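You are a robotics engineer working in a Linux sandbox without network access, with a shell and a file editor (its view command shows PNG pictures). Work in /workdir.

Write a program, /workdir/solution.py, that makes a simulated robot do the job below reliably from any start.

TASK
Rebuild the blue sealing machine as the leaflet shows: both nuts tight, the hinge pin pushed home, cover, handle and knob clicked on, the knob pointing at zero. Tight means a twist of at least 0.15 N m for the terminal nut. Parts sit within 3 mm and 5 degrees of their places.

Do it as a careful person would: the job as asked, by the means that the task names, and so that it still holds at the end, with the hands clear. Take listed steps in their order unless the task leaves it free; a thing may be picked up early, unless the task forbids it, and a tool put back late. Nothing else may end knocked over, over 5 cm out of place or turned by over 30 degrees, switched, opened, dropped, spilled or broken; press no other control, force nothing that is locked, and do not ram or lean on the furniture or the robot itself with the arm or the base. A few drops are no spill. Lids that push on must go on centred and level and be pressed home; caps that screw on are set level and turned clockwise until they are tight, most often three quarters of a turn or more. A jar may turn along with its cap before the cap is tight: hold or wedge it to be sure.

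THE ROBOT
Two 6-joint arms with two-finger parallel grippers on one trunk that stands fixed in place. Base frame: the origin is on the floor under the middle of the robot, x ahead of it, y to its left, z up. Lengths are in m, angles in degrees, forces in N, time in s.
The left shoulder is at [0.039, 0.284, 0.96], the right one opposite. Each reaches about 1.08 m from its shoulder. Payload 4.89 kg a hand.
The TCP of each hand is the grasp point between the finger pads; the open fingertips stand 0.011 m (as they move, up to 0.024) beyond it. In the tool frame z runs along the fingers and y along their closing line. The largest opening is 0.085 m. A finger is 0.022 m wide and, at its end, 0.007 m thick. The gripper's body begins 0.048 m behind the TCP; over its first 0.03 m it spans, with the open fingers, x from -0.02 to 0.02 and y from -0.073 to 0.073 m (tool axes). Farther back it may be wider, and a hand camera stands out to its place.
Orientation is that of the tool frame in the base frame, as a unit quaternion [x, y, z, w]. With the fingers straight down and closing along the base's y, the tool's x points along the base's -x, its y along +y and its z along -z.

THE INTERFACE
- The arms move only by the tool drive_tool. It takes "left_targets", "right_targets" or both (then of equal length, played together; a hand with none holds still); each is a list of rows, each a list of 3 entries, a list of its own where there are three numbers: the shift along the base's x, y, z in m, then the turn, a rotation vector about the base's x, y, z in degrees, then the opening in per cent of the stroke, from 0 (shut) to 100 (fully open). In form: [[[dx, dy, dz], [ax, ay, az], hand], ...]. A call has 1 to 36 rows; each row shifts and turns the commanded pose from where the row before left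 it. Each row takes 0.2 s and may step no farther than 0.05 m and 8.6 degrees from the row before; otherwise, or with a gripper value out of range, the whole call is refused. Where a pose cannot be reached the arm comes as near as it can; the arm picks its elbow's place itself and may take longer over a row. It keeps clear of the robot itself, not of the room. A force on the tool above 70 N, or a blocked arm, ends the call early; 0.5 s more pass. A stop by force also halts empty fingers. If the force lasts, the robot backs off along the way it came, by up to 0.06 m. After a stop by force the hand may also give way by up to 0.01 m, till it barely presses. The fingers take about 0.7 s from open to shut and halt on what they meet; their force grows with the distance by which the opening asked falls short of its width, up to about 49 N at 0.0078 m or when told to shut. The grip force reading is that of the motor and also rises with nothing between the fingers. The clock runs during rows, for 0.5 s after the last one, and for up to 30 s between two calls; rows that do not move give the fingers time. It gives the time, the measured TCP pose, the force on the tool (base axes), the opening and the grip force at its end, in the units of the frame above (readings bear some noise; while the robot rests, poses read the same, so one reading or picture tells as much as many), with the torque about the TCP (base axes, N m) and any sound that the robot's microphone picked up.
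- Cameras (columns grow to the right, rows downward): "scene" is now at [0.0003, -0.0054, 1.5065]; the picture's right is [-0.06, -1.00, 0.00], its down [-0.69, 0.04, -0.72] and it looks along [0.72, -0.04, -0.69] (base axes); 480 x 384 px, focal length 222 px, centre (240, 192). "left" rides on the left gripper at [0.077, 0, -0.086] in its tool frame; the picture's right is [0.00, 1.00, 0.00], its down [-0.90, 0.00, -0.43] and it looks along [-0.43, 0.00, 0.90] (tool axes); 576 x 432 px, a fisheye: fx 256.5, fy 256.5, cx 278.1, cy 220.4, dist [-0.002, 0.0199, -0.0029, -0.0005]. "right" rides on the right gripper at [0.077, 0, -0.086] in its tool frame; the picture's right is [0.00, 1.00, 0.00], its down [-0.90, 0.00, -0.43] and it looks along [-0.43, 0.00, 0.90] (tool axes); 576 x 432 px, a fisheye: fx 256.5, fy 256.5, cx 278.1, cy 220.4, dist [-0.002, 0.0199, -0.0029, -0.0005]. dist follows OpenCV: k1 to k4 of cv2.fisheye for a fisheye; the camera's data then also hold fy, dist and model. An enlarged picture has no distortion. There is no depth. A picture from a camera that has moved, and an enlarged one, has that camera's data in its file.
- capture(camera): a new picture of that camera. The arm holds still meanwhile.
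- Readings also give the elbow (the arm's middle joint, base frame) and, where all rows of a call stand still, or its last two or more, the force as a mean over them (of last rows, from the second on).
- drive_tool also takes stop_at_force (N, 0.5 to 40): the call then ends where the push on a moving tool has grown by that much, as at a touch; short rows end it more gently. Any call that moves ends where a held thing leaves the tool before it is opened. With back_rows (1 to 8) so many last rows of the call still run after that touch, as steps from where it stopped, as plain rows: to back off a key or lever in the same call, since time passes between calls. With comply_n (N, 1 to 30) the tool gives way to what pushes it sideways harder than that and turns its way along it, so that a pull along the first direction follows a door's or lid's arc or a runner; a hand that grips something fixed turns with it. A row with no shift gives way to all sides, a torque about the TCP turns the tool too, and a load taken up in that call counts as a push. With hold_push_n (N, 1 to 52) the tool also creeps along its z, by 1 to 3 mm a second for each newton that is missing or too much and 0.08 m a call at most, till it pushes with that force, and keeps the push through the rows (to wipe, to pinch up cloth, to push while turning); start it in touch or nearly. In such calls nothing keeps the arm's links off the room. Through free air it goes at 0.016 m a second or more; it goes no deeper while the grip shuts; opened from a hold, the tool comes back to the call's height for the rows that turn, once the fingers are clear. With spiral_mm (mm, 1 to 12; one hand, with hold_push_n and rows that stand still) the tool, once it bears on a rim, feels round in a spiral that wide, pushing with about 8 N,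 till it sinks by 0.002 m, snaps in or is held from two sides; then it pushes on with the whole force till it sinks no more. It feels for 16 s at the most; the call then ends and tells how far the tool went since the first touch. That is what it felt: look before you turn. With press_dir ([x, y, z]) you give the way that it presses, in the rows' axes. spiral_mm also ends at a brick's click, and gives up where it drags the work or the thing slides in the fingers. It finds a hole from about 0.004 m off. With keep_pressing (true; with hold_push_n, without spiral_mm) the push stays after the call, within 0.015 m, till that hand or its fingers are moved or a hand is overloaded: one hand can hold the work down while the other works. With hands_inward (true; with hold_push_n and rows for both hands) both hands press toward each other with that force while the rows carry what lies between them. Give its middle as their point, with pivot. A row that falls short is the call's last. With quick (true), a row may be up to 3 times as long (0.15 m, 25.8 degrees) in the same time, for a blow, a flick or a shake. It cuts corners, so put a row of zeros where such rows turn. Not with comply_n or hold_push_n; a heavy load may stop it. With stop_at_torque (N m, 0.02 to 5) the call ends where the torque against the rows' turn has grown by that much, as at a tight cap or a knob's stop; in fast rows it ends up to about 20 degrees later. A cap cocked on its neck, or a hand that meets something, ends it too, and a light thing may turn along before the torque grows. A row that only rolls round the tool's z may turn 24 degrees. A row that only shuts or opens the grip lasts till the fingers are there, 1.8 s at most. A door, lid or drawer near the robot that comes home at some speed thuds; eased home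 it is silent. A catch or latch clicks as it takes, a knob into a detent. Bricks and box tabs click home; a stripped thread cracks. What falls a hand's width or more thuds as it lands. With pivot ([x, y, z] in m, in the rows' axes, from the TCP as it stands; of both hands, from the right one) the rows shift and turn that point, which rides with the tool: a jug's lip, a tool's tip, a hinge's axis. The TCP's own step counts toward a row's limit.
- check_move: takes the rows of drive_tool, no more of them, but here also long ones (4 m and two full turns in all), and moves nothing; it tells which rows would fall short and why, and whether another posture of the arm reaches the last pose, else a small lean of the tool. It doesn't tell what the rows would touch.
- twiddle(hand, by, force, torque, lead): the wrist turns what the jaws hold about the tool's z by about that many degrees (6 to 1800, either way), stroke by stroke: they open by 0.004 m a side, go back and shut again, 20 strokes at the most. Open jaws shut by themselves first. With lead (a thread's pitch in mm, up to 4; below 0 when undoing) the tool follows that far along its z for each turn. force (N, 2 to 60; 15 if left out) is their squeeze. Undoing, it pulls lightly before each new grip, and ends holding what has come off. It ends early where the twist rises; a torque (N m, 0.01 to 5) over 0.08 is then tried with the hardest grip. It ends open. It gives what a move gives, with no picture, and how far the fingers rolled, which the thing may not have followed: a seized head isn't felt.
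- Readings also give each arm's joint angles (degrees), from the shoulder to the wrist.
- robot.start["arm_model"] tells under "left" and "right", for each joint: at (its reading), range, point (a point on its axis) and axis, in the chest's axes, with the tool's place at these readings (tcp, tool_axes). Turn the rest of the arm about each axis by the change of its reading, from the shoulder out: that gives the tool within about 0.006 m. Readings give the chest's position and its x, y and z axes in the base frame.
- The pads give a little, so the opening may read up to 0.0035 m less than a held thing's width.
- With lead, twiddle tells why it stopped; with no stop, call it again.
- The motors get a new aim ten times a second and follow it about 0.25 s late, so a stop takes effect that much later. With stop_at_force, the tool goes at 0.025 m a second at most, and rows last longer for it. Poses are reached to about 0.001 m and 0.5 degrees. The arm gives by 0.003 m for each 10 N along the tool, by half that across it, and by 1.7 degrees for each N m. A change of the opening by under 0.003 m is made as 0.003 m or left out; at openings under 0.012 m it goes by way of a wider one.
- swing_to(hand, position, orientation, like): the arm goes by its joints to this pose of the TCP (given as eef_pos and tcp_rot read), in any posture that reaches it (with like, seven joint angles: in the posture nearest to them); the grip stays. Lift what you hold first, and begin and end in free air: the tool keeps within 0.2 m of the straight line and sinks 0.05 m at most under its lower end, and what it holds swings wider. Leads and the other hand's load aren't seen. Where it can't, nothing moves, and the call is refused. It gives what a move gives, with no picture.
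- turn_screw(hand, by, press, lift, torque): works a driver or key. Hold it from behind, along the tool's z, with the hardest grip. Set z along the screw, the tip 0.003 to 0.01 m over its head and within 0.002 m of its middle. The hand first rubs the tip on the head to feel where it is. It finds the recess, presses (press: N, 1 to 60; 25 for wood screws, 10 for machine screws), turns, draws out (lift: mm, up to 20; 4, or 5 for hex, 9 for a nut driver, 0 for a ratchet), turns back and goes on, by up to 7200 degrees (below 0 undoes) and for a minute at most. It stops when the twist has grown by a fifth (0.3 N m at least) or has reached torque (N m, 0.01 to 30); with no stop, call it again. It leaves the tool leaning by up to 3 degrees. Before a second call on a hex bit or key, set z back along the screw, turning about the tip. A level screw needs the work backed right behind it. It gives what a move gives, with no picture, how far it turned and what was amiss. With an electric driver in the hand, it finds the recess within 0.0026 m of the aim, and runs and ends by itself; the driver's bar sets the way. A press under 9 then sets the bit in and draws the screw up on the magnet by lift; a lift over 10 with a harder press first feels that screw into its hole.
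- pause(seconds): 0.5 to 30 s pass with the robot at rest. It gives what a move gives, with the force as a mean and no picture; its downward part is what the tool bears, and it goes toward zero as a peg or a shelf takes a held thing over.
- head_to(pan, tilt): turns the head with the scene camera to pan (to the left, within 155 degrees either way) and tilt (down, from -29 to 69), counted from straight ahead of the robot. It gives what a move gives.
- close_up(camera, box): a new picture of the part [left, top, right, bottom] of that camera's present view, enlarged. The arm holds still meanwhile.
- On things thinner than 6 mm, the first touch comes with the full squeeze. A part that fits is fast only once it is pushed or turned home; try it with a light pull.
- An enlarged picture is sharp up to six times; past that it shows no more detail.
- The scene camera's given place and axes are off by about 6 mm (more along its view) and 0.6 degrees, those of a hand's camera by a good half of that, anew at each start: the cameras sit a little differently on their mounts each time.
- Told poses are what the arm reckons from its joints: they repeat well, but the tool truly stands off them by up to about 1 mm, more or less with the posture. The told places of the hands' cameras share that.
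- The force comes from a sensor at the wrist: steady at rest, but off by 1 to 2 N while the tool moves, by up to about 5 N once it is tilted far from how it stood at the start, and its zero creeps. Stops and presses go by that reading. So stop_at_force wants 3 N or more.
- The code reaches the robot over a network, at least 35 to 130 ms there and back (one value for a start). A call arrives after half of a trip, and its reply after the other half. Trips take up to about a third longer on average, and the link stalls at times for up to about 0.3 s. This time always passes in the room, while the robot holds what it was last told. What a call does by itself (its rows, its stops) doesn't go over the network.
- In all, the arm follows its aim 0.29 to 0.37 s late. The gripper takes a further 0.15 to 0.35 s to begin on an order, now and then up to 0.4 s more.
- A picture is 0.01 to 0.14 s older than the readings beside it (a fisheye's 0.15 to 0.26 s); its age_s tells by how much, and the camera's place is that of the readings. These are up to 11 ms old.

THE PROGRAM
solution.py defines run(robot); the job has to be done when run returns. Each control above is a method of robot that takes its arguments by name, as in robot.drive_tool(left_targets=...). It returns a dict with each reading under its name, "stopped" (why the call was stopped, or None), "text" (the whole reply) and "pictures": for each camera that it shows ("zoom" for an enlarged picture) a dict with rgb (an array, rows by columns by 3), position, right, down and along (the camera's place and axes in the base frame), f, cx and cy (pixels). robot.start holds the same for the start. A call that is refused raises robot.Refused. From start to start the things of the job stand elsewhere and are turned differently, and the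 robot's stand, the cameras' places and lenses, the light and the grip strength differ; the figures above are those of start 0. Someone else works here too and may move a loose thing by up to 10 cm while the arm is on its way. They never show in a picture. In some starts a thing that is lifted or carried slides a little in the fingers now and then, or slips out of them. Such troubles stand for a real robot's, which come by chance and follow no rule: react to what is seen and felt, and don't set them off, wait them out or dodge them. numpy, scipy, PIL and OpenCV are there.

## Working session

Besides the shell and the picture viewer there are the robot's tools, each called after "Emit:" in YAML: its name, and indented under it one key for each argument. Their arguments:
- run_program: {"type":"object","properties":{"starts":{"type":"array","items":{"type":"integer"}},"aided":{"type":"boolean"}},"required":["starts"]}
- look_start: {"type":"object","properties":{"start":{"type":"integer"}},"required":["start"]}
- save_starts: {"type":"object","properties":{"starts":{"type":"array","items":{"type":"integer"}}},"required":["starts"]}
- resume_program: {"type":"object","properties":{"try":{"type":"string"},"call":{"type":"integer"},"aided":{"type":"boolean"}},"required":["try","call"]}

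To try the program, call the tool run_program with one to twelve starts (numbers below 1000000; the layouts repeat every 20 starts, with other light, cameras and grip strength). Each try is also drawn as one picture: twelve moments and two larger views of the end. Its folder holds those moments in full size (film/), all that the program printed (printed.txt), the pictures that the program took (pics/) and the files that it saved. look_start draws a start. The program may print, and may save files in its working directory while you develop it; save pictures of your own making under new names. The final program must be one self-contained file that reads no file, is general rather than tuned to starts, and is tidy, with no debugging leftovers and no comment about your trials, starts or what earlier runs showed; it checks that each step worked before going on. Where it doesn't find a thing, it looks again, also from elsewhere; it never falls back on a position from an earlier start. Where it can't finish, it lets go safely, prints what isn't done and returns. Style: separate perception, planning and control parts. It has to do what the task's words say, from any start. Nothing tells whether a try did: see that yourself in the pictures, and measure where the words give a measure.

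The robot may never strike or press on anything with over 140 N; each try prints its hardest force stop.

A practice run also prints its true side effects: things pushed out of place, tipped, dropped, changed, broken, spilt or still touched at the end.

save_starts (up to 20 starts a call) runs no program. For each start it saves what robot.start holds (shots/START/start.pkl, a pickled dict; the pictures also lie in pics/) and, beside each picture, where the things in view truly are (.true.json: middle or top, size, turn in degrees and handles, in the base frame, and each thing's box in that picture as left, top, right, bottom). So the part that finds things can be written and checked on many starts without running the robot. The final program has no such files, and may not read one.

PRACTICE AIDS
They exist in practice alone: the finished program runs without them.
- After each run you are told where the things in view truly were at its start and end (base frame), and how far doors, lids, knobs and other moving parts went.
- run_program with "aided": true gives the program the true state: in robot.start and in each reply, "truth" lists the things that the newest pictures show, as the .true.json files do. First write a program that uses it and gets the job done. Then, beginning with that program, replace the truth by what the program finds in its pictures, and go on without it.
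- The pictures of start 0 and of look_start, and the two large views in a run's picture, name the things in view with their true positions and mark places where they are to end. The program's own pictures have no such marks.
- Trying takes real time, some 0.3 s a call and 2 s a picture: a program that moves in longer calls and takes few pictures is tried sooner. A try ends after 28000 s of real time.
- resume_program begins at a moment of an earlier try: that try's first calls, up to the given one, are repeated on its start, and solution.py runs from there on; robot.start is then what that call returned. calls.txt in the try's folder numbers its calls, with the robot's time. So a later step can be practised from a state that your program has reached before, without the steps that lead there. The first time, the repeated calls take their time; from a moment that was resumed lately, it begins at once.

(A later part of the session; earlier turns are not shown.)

```bash
cd /workdir && ls && wc -l src/*.py && cat build.sh
```

```text
build.sh
dev
lg
pics
runs
shots
sm
solution.py
src
src_ctx5
src_ctx7
src_old
start0
    91 src/a_geometry.py
   164 src/b_solids.py
   257 src/c_models.py
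   215 src/d_fit.py
   256 src/e_find.py
   196 src/f_eyes.py
   424 src/g_plan.py
   205 src/h_control.py
   616 src/i_task.py
  2424 total
#!/bin/bash
cd /workdir; cat src/*.py "$@" > solution.py
```

```bash
cd /workdir && cat src/i_task.py
```

```text
# ======================================================================
# The job: finding things
# ======================================================================

class Scout:
    """Finds the machine, the leaflet and the loose parts."""

    def __init__(self, arms, gauge):
        self.arms, self.gauge = arms, gauge
        self.rig, self.planner, self.eyes, self.world = arms.rig, arms.planner, gauge.eyes, gauge.world

    def survey(self):
        self.arms.park(*HANDS)
        for hand in HANDS:
            self.calibrate(hand)
        self.find_machine()
        chart = self.chart(*self.from_head())
        for part in sorted(PARTS.values(), key=lambda part: -part.size):
            self.world.find(part, chart)
        self.world.clutter = chart.clutter(self.world.lying())

    def calibrate(self, hand):
        for gaps, yaw in (((FULL_GAP, 55 * MM), 0), ((70 * MM, 40 * MM), 60), ((FULL_GAP, 62 * MM), -60)):
            self.arms.move(hand, PARKED[hand] @ turn(Z, yaw))
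            shots = []
            for gap in gaps:
                self.rig.set_gap(hand, gap)
                self.rig.rest()
                shots.append(self.eyes.finger_sight(hand))
            if self.eyes.calibrate(hand, shots):
                return
        raise Setback(f"the {hand} camera does not make out its fingers")

    def find_machine(self):
        """Find the body with the head, then look at it with a hand, and set the head's camera right by that."""
        world, (pan, tilt) = self.world, self.rig.reading["head pan, tilt"]
        for height, aside in itertools.product(TABLE_HEIGHTS, (0, 25, -25)):
            if aside or self.rig.reading["head pan, tilt"] != [pan, tilt]:
                self.rig.call("head_to", pan=pan + aside, tilt=tilt)
            wide = self.eyes.wide("scene")
            ahead = wide.eye + wide.camera[:3, 2] * (height - wide.eye[2]) / wide.camera[2, 2]
            guess = Chart([wide], ahead, 0.5, 7 * MM).seek(BODY, 360, least=0.6)
            if guess is None:
                continue
            close = self.eyes.close("scene", apply(guess, grid((-0.19, 0.19), (-0.2, 0.2), [0.03])))
            fit = fit_body([close], guess)
            if fit.support > 0.65:
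                break
        else:
            raise Setback("the machine's body is not in sight")
        world.body = level(fit.at)
        world.leaflet = find_leaflet([wide, close], world.body)
        seen = world.body
        self.inspect_body()
        self.eyes.correct("scene", close, seen, level(world.body))
        world.leaflet = level(world.body) @ inverse(seen) @ world.leaflet
        world.trodden += list(apply(world.body, corners_of(BODY[:1])))

    def look_over(self, point, heights):
        """Bring a hand's camera over a point. Tells which hand that is, or None if neither gets there."""
        hand, *poses = self.planner.overlook(point, heights)
        for tool in poses:
            self.arms.travel(hand, tool, FULL_GAP)
        return hand

    def inspect_body(self):
        world = self.world
        for heights in ((0.15, 0.18), (0.21, 0.25)):
            hand = self.look_over(apply(world.body, DECK * MM * Z), heights)
            fit = hand and fit_body(self.gauge.views(hand), level(world.body), world.assembly(), yaws=(0,))
            if fit and fit.support > 0.6:
                world.body = fit.at
                return
        raise Setback("the hands' cameras do not make out the machine's body")

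    def refind_machine(self):
        """Find the body anew after it has been moved."""
        world = self.world
        self.arms.park(*HANDS)
        close = self.eyes.close("scene", apply(world.body, grid((-0.27, 0.27), (-0.2, 0.2), [0.03])))
        solids = world.assembly()
        guess = Chart([close], world.body[:3, 3], 0.3, 5 * MM).seek(solids, 360, least=0.6)
        if guess is not None:
            world.body = level(fit_body([close], guess, solids).at)
        self.inspect_body()

    def chart(self, views, centre, radius):
        return Chart([view.behind(view.blinds + self.world.standing()) for view in views],
                     np.r_[centre[:2], self.world.table], radius)

    def from_head(self):
        """Pictures from the head of all the table round the machine, with the middle and the radius of what they cover."""
        self.arms.park(*HANDS)
        centre = self.world.body[:3, 3]
        return self.eyes.tiles(centre, 0.55), centre, 0.6

    def seek_moved(self, part, views, near):
        """Find a part that has been pushed aside: in the pictures at hand, or from the head. Tells whether that worked."""
        return ((bool(views) and self.world.find(part, self.chart(views, near, 0.17)))
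                or self.world.find(part, self.chart(*self.from_head())))

    def seek_fallen(self, part, near):
        """Find a part that may lie anyhow and anywhere, by looking closely at every hint of it."""
        world, tried, doubtful = self.world, [], []
        for count, (views, centre, radius) in enumerate(self.outlooks(part, near)):
            for place in world.guesses(part, views, centre, radius):
                if any(distance < 8 * MM and angle < 5 for distance, angle in (apart(place, old) for old in tried)):
                    continue
                tried.append(place)
                fit = self.examine(part, place, views[0].eye)
                doubtful += [fit] if fit else []
                if fit and fit.support > SURE:
                    break
            best = max(doubtful, key=lambda fit: fit.support, default=None)
            if best and (best.support > SURE or count > 0):
                world.loose[part.name] = best.at
                return
        raise Setback("it is nowhere in sight")

    def outlooks(self, part, near):
        """Yield pictures to search: from a hand near where a part was lost, from the head, and from all round."""
        world = self.world
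        if part.rest:
            world.find_rest(part, self.chart(*self.from_head()))
        ring = [apply(world.body @ turn(Z, yaw), 0.25 * X) for yaw in range(0, 360, 40)]
        for point in [near] + sorted(ring + [world.body[:3, 3]], key=lambda point: np.linalg.norm(point - near)):
            hand = self.look_over(np.r_[point[:2], world.table], (0.16, 0.2, 0.25))
            if hand:
                yield self.gauge.views(hand), point, 0.13 + part.size
            if point is near:
                yield self.from_head()

    def examine(self, part, place, eye):
        """Look at a place closely from two sides. Tells the part's fit there, or None."""
        point = place[:3, 3] + CHART_HEIGHT * Z
        hand, *poses = self.planner.overlook(point, (0.10, 0.14, 0.19), (-0.055, 0.055))
        views = []
        for tool in poses:
            self.arms.travel(hand, tool, FULL_GAP)
            self.rig.rest()
            views.append(self.gauge.close(hand, point, 45 * MM + 0.6 * part.size))
        return hand and self.gauge.tumbled(views, part, place, eye)


# ======================================================================
# The job: putting the parts in
# ======================================================================

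TABLE_HEIGHTS = (0.73, 0.80, 0.66)
ROUNDS = 12
TROUBLES = Setback, ValueError
SNUG, TIGHT = 0.06, 0.19
OFFSETS = [(0, 0), (0, 0)] + [(radius, angle) for radius in (0.7, 1.4) for angle in (0, 180, 90, 270)]


class Fitter:
    """Puts one part into the machine, and makes it fast."""

    PLAY = (2, 2, 5)

    def __init__(self, scout, part):
        self.scout, self.part = scout, part
        self.arms, self.gauge, self.rig = scout.arms, scout.gauge, scout.rig
        self.planner, self.world = scout.planner, scout.world
        self.plan = self.hold = self.held = None
        self.shunned = []
        self.fallen, self.last_place = False, self.world.body[:3, 3]

    def install(self):
        for _ in range(ROUNDS):
            try:
                self.recover()
                if self.part.name not in self.world.fitted:
                    self.move_on()
                if self.part.name in self.world.fitted:
                    return self.secure()
            except TROUBLES as trouble:
                print(f"{self.part.name}: {trouble}")
                self.shunned += [self.hold] if self.hold else []
        self.recover()
        raise Setback(f"the {self.part.name} could not be fitted")

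    def move_on(self):
        """Take the part, and bring it to its seat or to a stage on the way there."""
        self.approach()
        self.take()
        if self.plan.stage is None:
            self.insert()
        else:
            self.put_down(self.plan.stage @ self.plan.alike)

    def recover(self):
        """Come clear with empty hands, and lay down a part that is still held."""
        if self.held is not None and self.rig.holds(self.hold):
            self.put_down(self.berth())
        elif self.hold:
            hold, self.hold = self.hold, None
            if self.held is not None:
                self.lose(self.rig.tool(hold.hand) @ self.held, fallen=True)
            self.held = None
            self.rig.set_gap(hold.hand, max(hold.open_gap, hold.release_gap))
            self.arms.lift(hold.hand)

    def berth(self):
        """Where to lay the held part when it cannot go on."""
        return self.source()

    def lose(self, at, fallen):
        """Note that the part's place is no longer known, and where it last was."""
        self.world.loose.pop(self.part.name, None)
        self.world.fitted.pop(self.part.name, None)
        self.last_place, self.fallen = at[:3, 3], self.fallen or fallen

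    # ---- taking

    def source(self):
        return self.world.loose[self.part.name] @ self.plan.first

    def seek(self, views=()):
        part, world = self.part, self.world
        if self.fallen or not self.scout.seek_moved(part, views, self.last_place):
            self.fallen = True
            self.scout.seek_fallen(part, self.last_place)
        if any(self.sits(inverse(world.seat(part)) @ world.loose[part.name] @ alike) for alike in part.alike):
            world.note_fitted(part)
            raise Setback("it turns out to lie in its place")

    def approach(self):
        """Bring a hand over the loose part, until what it sees agrees with where it is about to grip."""
        part, world, misses = self.part, self.world, 0
        if part.name not in world.loose:
            self.seek()
        for _ in range(6):
            self.plan = self.planner.transfer(part, self.shunned)
            if self.plan is None:
                self.lose(world.loose[part.name], fallen=True)
                raise Setback("no hand can take it where it lies")
            hold = self.plan.hold
            self.arms.travel(hold.hand, moved(self.source() @ hold.pick, LIFT * Z), hold.open_gap)
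            for looks in range(4):
                before, views = world.loose[part.name], self.gauge.views(hold.hand)
                if not self.gauge.loose(views, part):
                    misses += 1
                    self.lose(before, fallen=misses > 2)
                    self.seek(views)
                    break
                distance, angle = apart(before, world.loose[part.name])
                if distance > 10 * MM or angle > 10:
                    break
                if looks and distance < 1.5 * MM and angle < 4:
                    self.hold = hold
                    return
                self.rig.line(hold.hand, moved(self.source() @ hold.pick, 0.65 * LIFT * Z))
        self.shunned.append(hold)
        raise Setback("it is not made out from close by")

    def take(self):
        hold = self.hold
        (self.arms.skim if self.plan.flat else self.arms.reach_down)(hold.hand, self.source() @ hold.pick)
        self.arms.shut_on(hold)
        self.held = inverse(hold.tool)
        self.arms.take_up(hold.hand, placed(self.part.solids, self.held), self.part.name)

    def carry(self, at):
        """Take the held part to a pose."""
        self.arms.travel(self.hold.hand, at @ inverse(self.held), None, placed(self.part.solids, self.held), self.part.name)
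        if not self.rig.holds(self.hold):
            raise Setback("it has left the fingers")

    def put_down(self, at):
        hand = self.hold.hand
        self.carry(moved(at, LIFT * Z))
        self.measure_held(self.gauge.views(hand))
        self.arms.set_down(hand, at @ inverse(self.held))
        self.world.loose[self.part.name] = at
        self.release()
        self.hold = None

    def release(self):
        self.held = None
        self.arms.let_go(self.hold)

    # ---- inserting

    def measure_held(self, views):
        tool = self.rig.tool(self.hold.hand)
        at = self.gauge.held(views, self.part, self.hold, tool @ self.held)
        if at is not None:
            self.held = inverse(tool) @ at
        return at is not None

    def held_pose(self):
        return self.rig.tool(self.hold.hand) @ self.held

    def goal(self, back, aside=(0, 0, 0)):
        """The tool's pose for the held part to be so far before its way's end."""
        return moved(self.planner.poised(self.part, back), aside) @ self.plan.alike @ inverse(self.held)

    def remaining(self):
        """How far the held part still has to go along its way."""
        end, probes = self.planner.poised(self.part, 0) @ self.plan.alike, np.array(self.part.probes) * MM
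        return (apply(end, probes) - apply(self.held_pose(), probes)).mean(0) @ self.planner.way(self.part)

    def sight(self):
        """Measure the held part and what takes it in the same pictures."""
        part, world = self.part, self.world
        views = self.gauge.views(self.hold.hand, apply(self.held_pose(), np.array(part.probes) * MM))
        if not self.rig.holds(self.hold):
            raise Setback("it has left the fingers")
        if not self.measure_held(views):
            raise Setback("it is not made out between the fingers")
        load = placed(part.solids, self.held_pose())
        if not self.gauge.machine(views, load):
            raise Setback("the machine is not made out under the hand")
        if part.carrier:
            carrier = self.gauge.fitted(views, PARTS[part.carrier], world.body @ world.fitted[part.carrier], load,
                                        (1, 2, 1), (0.3, 0.3, 1))
            if carrier is not None:
                world.fitted[part.carrier] = inverse(world.body) @ carrier
        return views

    def insert(self):
        part, hand, depth = self.part, self.hold.hand, self.part.depth * MM
        self.carry(self.planner.poised(part, depth + HOVER) @ self.plan.alike)
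        for radius, angle in OFFSETS:
            for _ in range(3):
                self.sight()
                distance, twist = apart(self.rig.tool(hand), self.goal(depth + HOVER))
                if distance < 4 * MM and twist < 4:
                    break
                self.rig.line(hand, self.goal(depth + HOVER))
            way = self.planner.way(part)
            aside = turn(way, angle)[:3, :3] @ unit(np.cross(way, self.world.body[:3, 0] + 0.5 * Z * (1 - abs(way[2]))))
            self.rig.align(hand, self.goal(depth + 3 * MM, radius * MM * aside), way,
                           apply(self.held, np.array(part.probes) * MM))
            self.rig.tare(hand)
            if self.push_in(way):
                return self.leave()
            self.rig.ease(hand)
            self.rig.line(hand, moved(self.rig.tool(hand), -(depth + HOVER - self.remaining()) * way))
        raise Setback("it does not go in")

    def push_in(self, way):
        """Feel the part into its seat. Tells whether it got there."""
        part, hand, rig = self.part, self.hold.hand, self.rig
        upright = rig.tool(hand)
        rig.press(hand, way, 5, self.remaining() + 3 * MM)
        if self.remaining() > (part.depth - 2) * MM and not rig.snapped:
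            return False
        if part.clicks:
            rig.press(hand, way, 26, self.remaining() + 3 * MM)
            rig.rock(hand, upright, self.held_pose()[:3, 3], 0.7, 5 if part.round else 0.5)
        elif self.remaining() > part.slack * MM:
            rig.press(hand, way, 9, self.remaining() + 3 * MM)
        return rig.snapped or self.remaining() < part.slack * MM

    def leave(self):
        if self.rig.snapped:
            self.world.fast.add(self.part.name)
        self.world.note_fitted(self.part)
        self.release()

    # ---- making fast

    def secure(self):
        part = self.part
        if part.clicks and part.name not in self.world.fast:
            self.press_home()
        self.inspect()

    def stand_over(self, hold):
        """Bring a hand over the fitted part, and measure the machine from there."""
        self.hold = hold
        if hold is None:
            raise Setback("no hand can get at it in the machine")
        self.arms.travel(hold.hand, moved(self.world.seat(self.part) @ hold.tool, LIFT * Z), hold.open_gap)
        return self.look_at_seat()

    def look_at_seat(self):
        """Measure the machine with the hand that is at it, or else with one brought there. Tells the pictures."""
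        seat = self.world.seat(self.part)
        hand = self.hold.hand if self.hold else self.scout.look_over(seat[:3, 3], (0.08, 0.12, 0.16))
        views = hand and self.gauge.views(hand, apply(seat, np.array(self.part.probes) * MM))
        if not (views and self.gauge.machine(views)):
            self.hold = None
            self.scout.refind_machine()
            raise Setback("the machine was not made out under the hand")
        return views

    def inspect(self, views=None):
        """Check that the part sits in its place, and tell how it is off. If not, it counts as loose again."""
        part, world = self.part, self.world
        views = views or self.look_at_seat()
        at = self.gauge.fitted(views, part, world.seat(part), play=self.PLAY)
        error = None if at is None else inverse(world.seat(part)) @ at
        if part.name in world.fast or (at is not None and self.sits(error)):
            return error
        self.lose(world.seat(part), fallen=True)
        if at is not None:
            world.loose[part.name] = at
        raise Setback("it does not sit in its place")

    def sits(self, error):
        probes = np.array(self.part.probes) * MM
        off = apply(error, probes) - probes
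        return np.linalg.norm(off[:, :2], axis=1).max() < 3 * MM and off[:, 2].max() < 3 * MM

    def press_home(self):
        """Press with the shut fingertips until it clicks."""
        part, rig = self.part, self.rig
        top = corners_of(part.solids)[:, 2].max() / MM
        hold = self.planner.hold_on_seat(part, [Grip(0, top + 1, ALL_ROUND[::3])])
        self.stand_over(hold)
        rig.set_gap(hold.hand, 0)
        rig.line(hold.hand, moved(self.world.seat(part) @ hold.tool, 10 * MM * Z))
        rig.tare(hold.hand)
        upright = rig.tool(hold.hand)
        for force in (40, 55):
            rig.press(hold.hand, -Z, force, 15 * MM)
            rig.rock(hold.hand, upright, apply(self.world.seat(part), top * MM * Z), 2, 6 if part.round else 2)
        rig.ease(hold.hand)
        self.arms.lift(hold.hand)
        rig.set_gap(hold.hand, 40 * MM)
        if not rig.snapped:
            self.inspect()
            raise Setback("it does not click")
        self.world.fast.add(part.name)

    def swing(self, first, last, stride=8):
        """The tool's poses as it turns clockwise about the seat's axis from one angle to another."""
        seat, count = self.world.seat(self.part), int(abs(last - first) / stride) + 1
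        return [seat @ turn(Z, -angle) @ self.hold.tool for angle in np.linspace(first, last, count + 1)]


class KnobFitter(Fitter):
    def sight(self):
        views = super().sight()
        self.held = inverse(self.rig.tool(self.hold.hand)) @ self.gauge.by_slope(views[-1], self.held_pose())
        return views

    def secure(self):
        if self.part.name not in self.world.fast:
            self.press_home()
        for allowed in (1.5, 1.5, 2.0, 3.0):
            views = self.look_at_seat()
            error = self.inspect(views)
            seat = self.world.seat(self.part)
            knob = self.gauge.by_slope(views[-1], seat if error is None else seat @ error)
            off = wrap(heading(knob) - heading(seat))
            if abs(off) < allowed:
                return
            self.turn_by(off)
        raise Setback("it does not point at zero")

    def turn_by(self, angle):
        hold, sweep = self.planner.stroke(self.part) or (None, 0)
        self.stand_over(hold)
        first, angle = 0 if angle > 0 else sweep, np.clip(angle, -sweep, sweep)
        path = self.swing(first, first + angle, 4)
        self.rig.line(hold.hand, moved(path[0], LIFT * Z))
        self.arms.reach_down(hold.hand, path[0])
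        self.rig.tare(hold.hand)
        self.arms.shut_on(hold)
        self.rig.follow(hold.hand, path)
        self.arms.let_go(hold)


class NutFitter(Fitter):
    def __init__(self, scout, part):
        super().__init__(scout, part)
        self.sweep, self.offsets = 0, np.zeros((2, 3))

    def secure(self):
        """Run the nut down with a light grip, which slips before it can do harm, then tighten it by the torque."""
        rig = self.rig
        hold, self.sweep = self.planner.stroke(self.part) or (None, 0)
        self.stand_over(hold)
        self.offsets = np.zeros((2, 3))
        rig.line(hold.hand, moved(self.arc(0, 0)[0], 20 * MM * Z))
        self.arms.reach_down(hold.hand, self.arc(0, 0)[0])
        for _ in range(int((FREE_TURNS + 4) * 360 / self.sweep)):
            if self.run_down() > SNUG and self.tighten() > TIGHT:
                self.arms.lift(hold.hand)
                return
        self.arms.lift(hold.hand)
        self.inspect()
        raise Setback("it does not get tight")

    def sits(self, error):
        """Whether the nut is on its stud, where the thread holds it at once."""
        return np.linalg.norm(error[:2, 3]) < 6 * MM and abs(error[2, 2]) > 0.98 and apply(error, 6 * MM * Z)[2] < 14 * MM

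    def arc(self, first, last, stride=8, lead=0.0):
        """A swing that allows for where the stud's axis is felt to be at both ends of the sweep."""
        path = self.swing(first, last, stride)
        return [moved(tool, (1 - share) * self.offsets[0] + share * (self.offsets[1] - lead * Z))
                for tool, share in zip(path, np.linspace(first, last, len(path)) / self.sweep)]

    def loads(self):
        hand = self.hold.hand
        return np.r_[self.rig.force(hand), self.rig.twist(hand, self.world.seat(self.part)[:3, 3])]

    def unhand(self):
        """Open the fingers. Tells the force and the twist that they bore."""
        before = self.loads()
        self.rig.set_gap(self.hold.hand, self.hold.width + SPARE_GAP / 2)
        return before - self.loads()

    def run_down(self):
        """One stroke and back. Tells the twist at its end."""
        rig, hand, idle = self.rig, self.hold.hand, self.loads()
        rig.set_gap(hand, self.hold.width - 3.5 * MM)
        first = self.loads() - idle
        rig.play(hand, self.arc(0, self.sweep, lead=(PITCH * self.sweep / 360 + 0.3) * MM)[1:])
        last = self.unhand()
        self.offsets += 0.3 * GIVE * np.array([first[:3], last[:3]]) * (X + Y)
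        self.swing_back()
        return last[3]

    def swing_back(self):
        hand = self.hold.hand
        reached = wrap(heading(self.arc(0, 0)[0]) - heading(self.rig.tool(hand)))
        self.rig.follow(hand, self.arc(reached, 0, 16)[1:], quick=True)

    def tighten(self):
        """Turn by small steps with the full grip, until the twist is well over what is needed. Tells that twist."""
        rig, hand, idle = self.rig, self.hold.hand, self.loads()
        self.arms.shut_on(self.hold)
        for angle in range(5, self.sweep + 1, 5):
            rig.follow(hand, self.arc(angle - 5, angle)[1:])
            if (self.loads() - idle)[3] > TIGHT + 0.05:
                break
        twist = self.unhand()[3]
        self.swing_back()
        return twist


class ArmFitter(Fitter):
    PLAY = (6, 1, 4)

    def push_in(self, way):
        """Slide the raised arm's end between the cheeks, then lay the arm down."""
        part, hand, rig = self.part, self.hold.hand, self.rig
        rig.press(hand, way, 5, self.remaining())
        if self.remaining() > part.slack * MM:
            return False
        seated = self.world.seat(part) @ inverse(self.held)
        if not rig.touch(hand, moved(seated, 2 * MM * Z), 4):
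            rig.line(hand, moved(seated, 1.5 * MM * Z))
            rig.press(hand, -Z, 2.5, 4 * MM)
        return True

    def sits(self, error):
        off = np.abs(apply(error, np.array(self.part.probes[0]) * MM) / MM - self.part.probes[0])
        return (off < (1.5, 3, 3.5)).all()


class PinFitter(Fitter):
    def berth(self):
        stages = self.planner.stages(self.part, UPRIGHT)
        return stages[self.planner.landings(self.part, self.hold, stages).argmin()]

    def push_in(self, way):
        """Push the pin in leg by leg, and look after each whether the body stood firm."""
        hand, rig, leg = self.hold.hand, self.rig, 8 * MM
        for _ in range(8):
            before = self.remaining()
            leg = leg if before > leg + 2 * MM else before + 1.5 * MM
            rig.press(hand, way, 24, leg)
            self.gauge.machine(self.gauge.views(hand), placed(self.part.solids, self.held_pose()))
            if self.remaining() < MM or before - self.remaining() < leg / 2:
                break
        return self.remaining() < 6 * MM

    def secure(self):
        """See whether the head lies against the cheek, and take it again to push while it does not."""
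        part, world = self.part, self.world
        for _ in range(3):
            views = self.look_at_seat()
            at = self.gauge.fitted(views, part, world.seat(part) @ spot(0, -10, 0), play=(0, 12, 0), twist=(0, 0, 0))
            if at is None:
                self.lose(world.seat(part), fallen=True)
                raise Setback("it is not seen in the hinge")
            proud = -(inverse(world.seat(part)) @ at)[1, 3]
            if proud < 1.5 * MM:
                return
            hold = self.planner.hold_on_seat(part, part.grips)
            self.stand_over(hold)
            tool = world.seat(part) @ shift(y=-proud) @ hold.tool
            self.rig.line(hold.hand, moved(tool, LIFT * Z))
            self.arms.reach_down(hold.hand, tool)
            self.rig.tare(hold.hand)
            self.arms.shut_on(hold)
            self.rig.press(hold.hand, self.planner.way(part), 24, proud + 1.5 * MM)
            self.arms.let_go(hold)
        raise Setback("it is not home")


FITTERS = {"knob": KnobFitter, "first nut": NutFitter, "second nut": NutFitter, "arm": ArmFitter, "pin": PinFitter}


def run(robot):
    rig, world = Rig(robot), World()
    arms = Arms(rig, Planner(robot.start, world))
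    scout, to_do = Scout(arms, Gauge(Eyes(rig), world)), list(PARTS)
    try:
        scout.survey()
        while to_do:
            FITTERS.get(to_do[0], Fitter)(scout, PARTS[to_do[0]]).install()
            to_do.pop(0)
    except TROUBLES as trouble:
        print(f"Gave up, because {trouble}. Not done: {', '.join(to_do)}.")
    try:
        arms.park(*HANDS)
    except TROUBLES as trouble:
        print(f"The hands are not parked, because {trouble}.")
```

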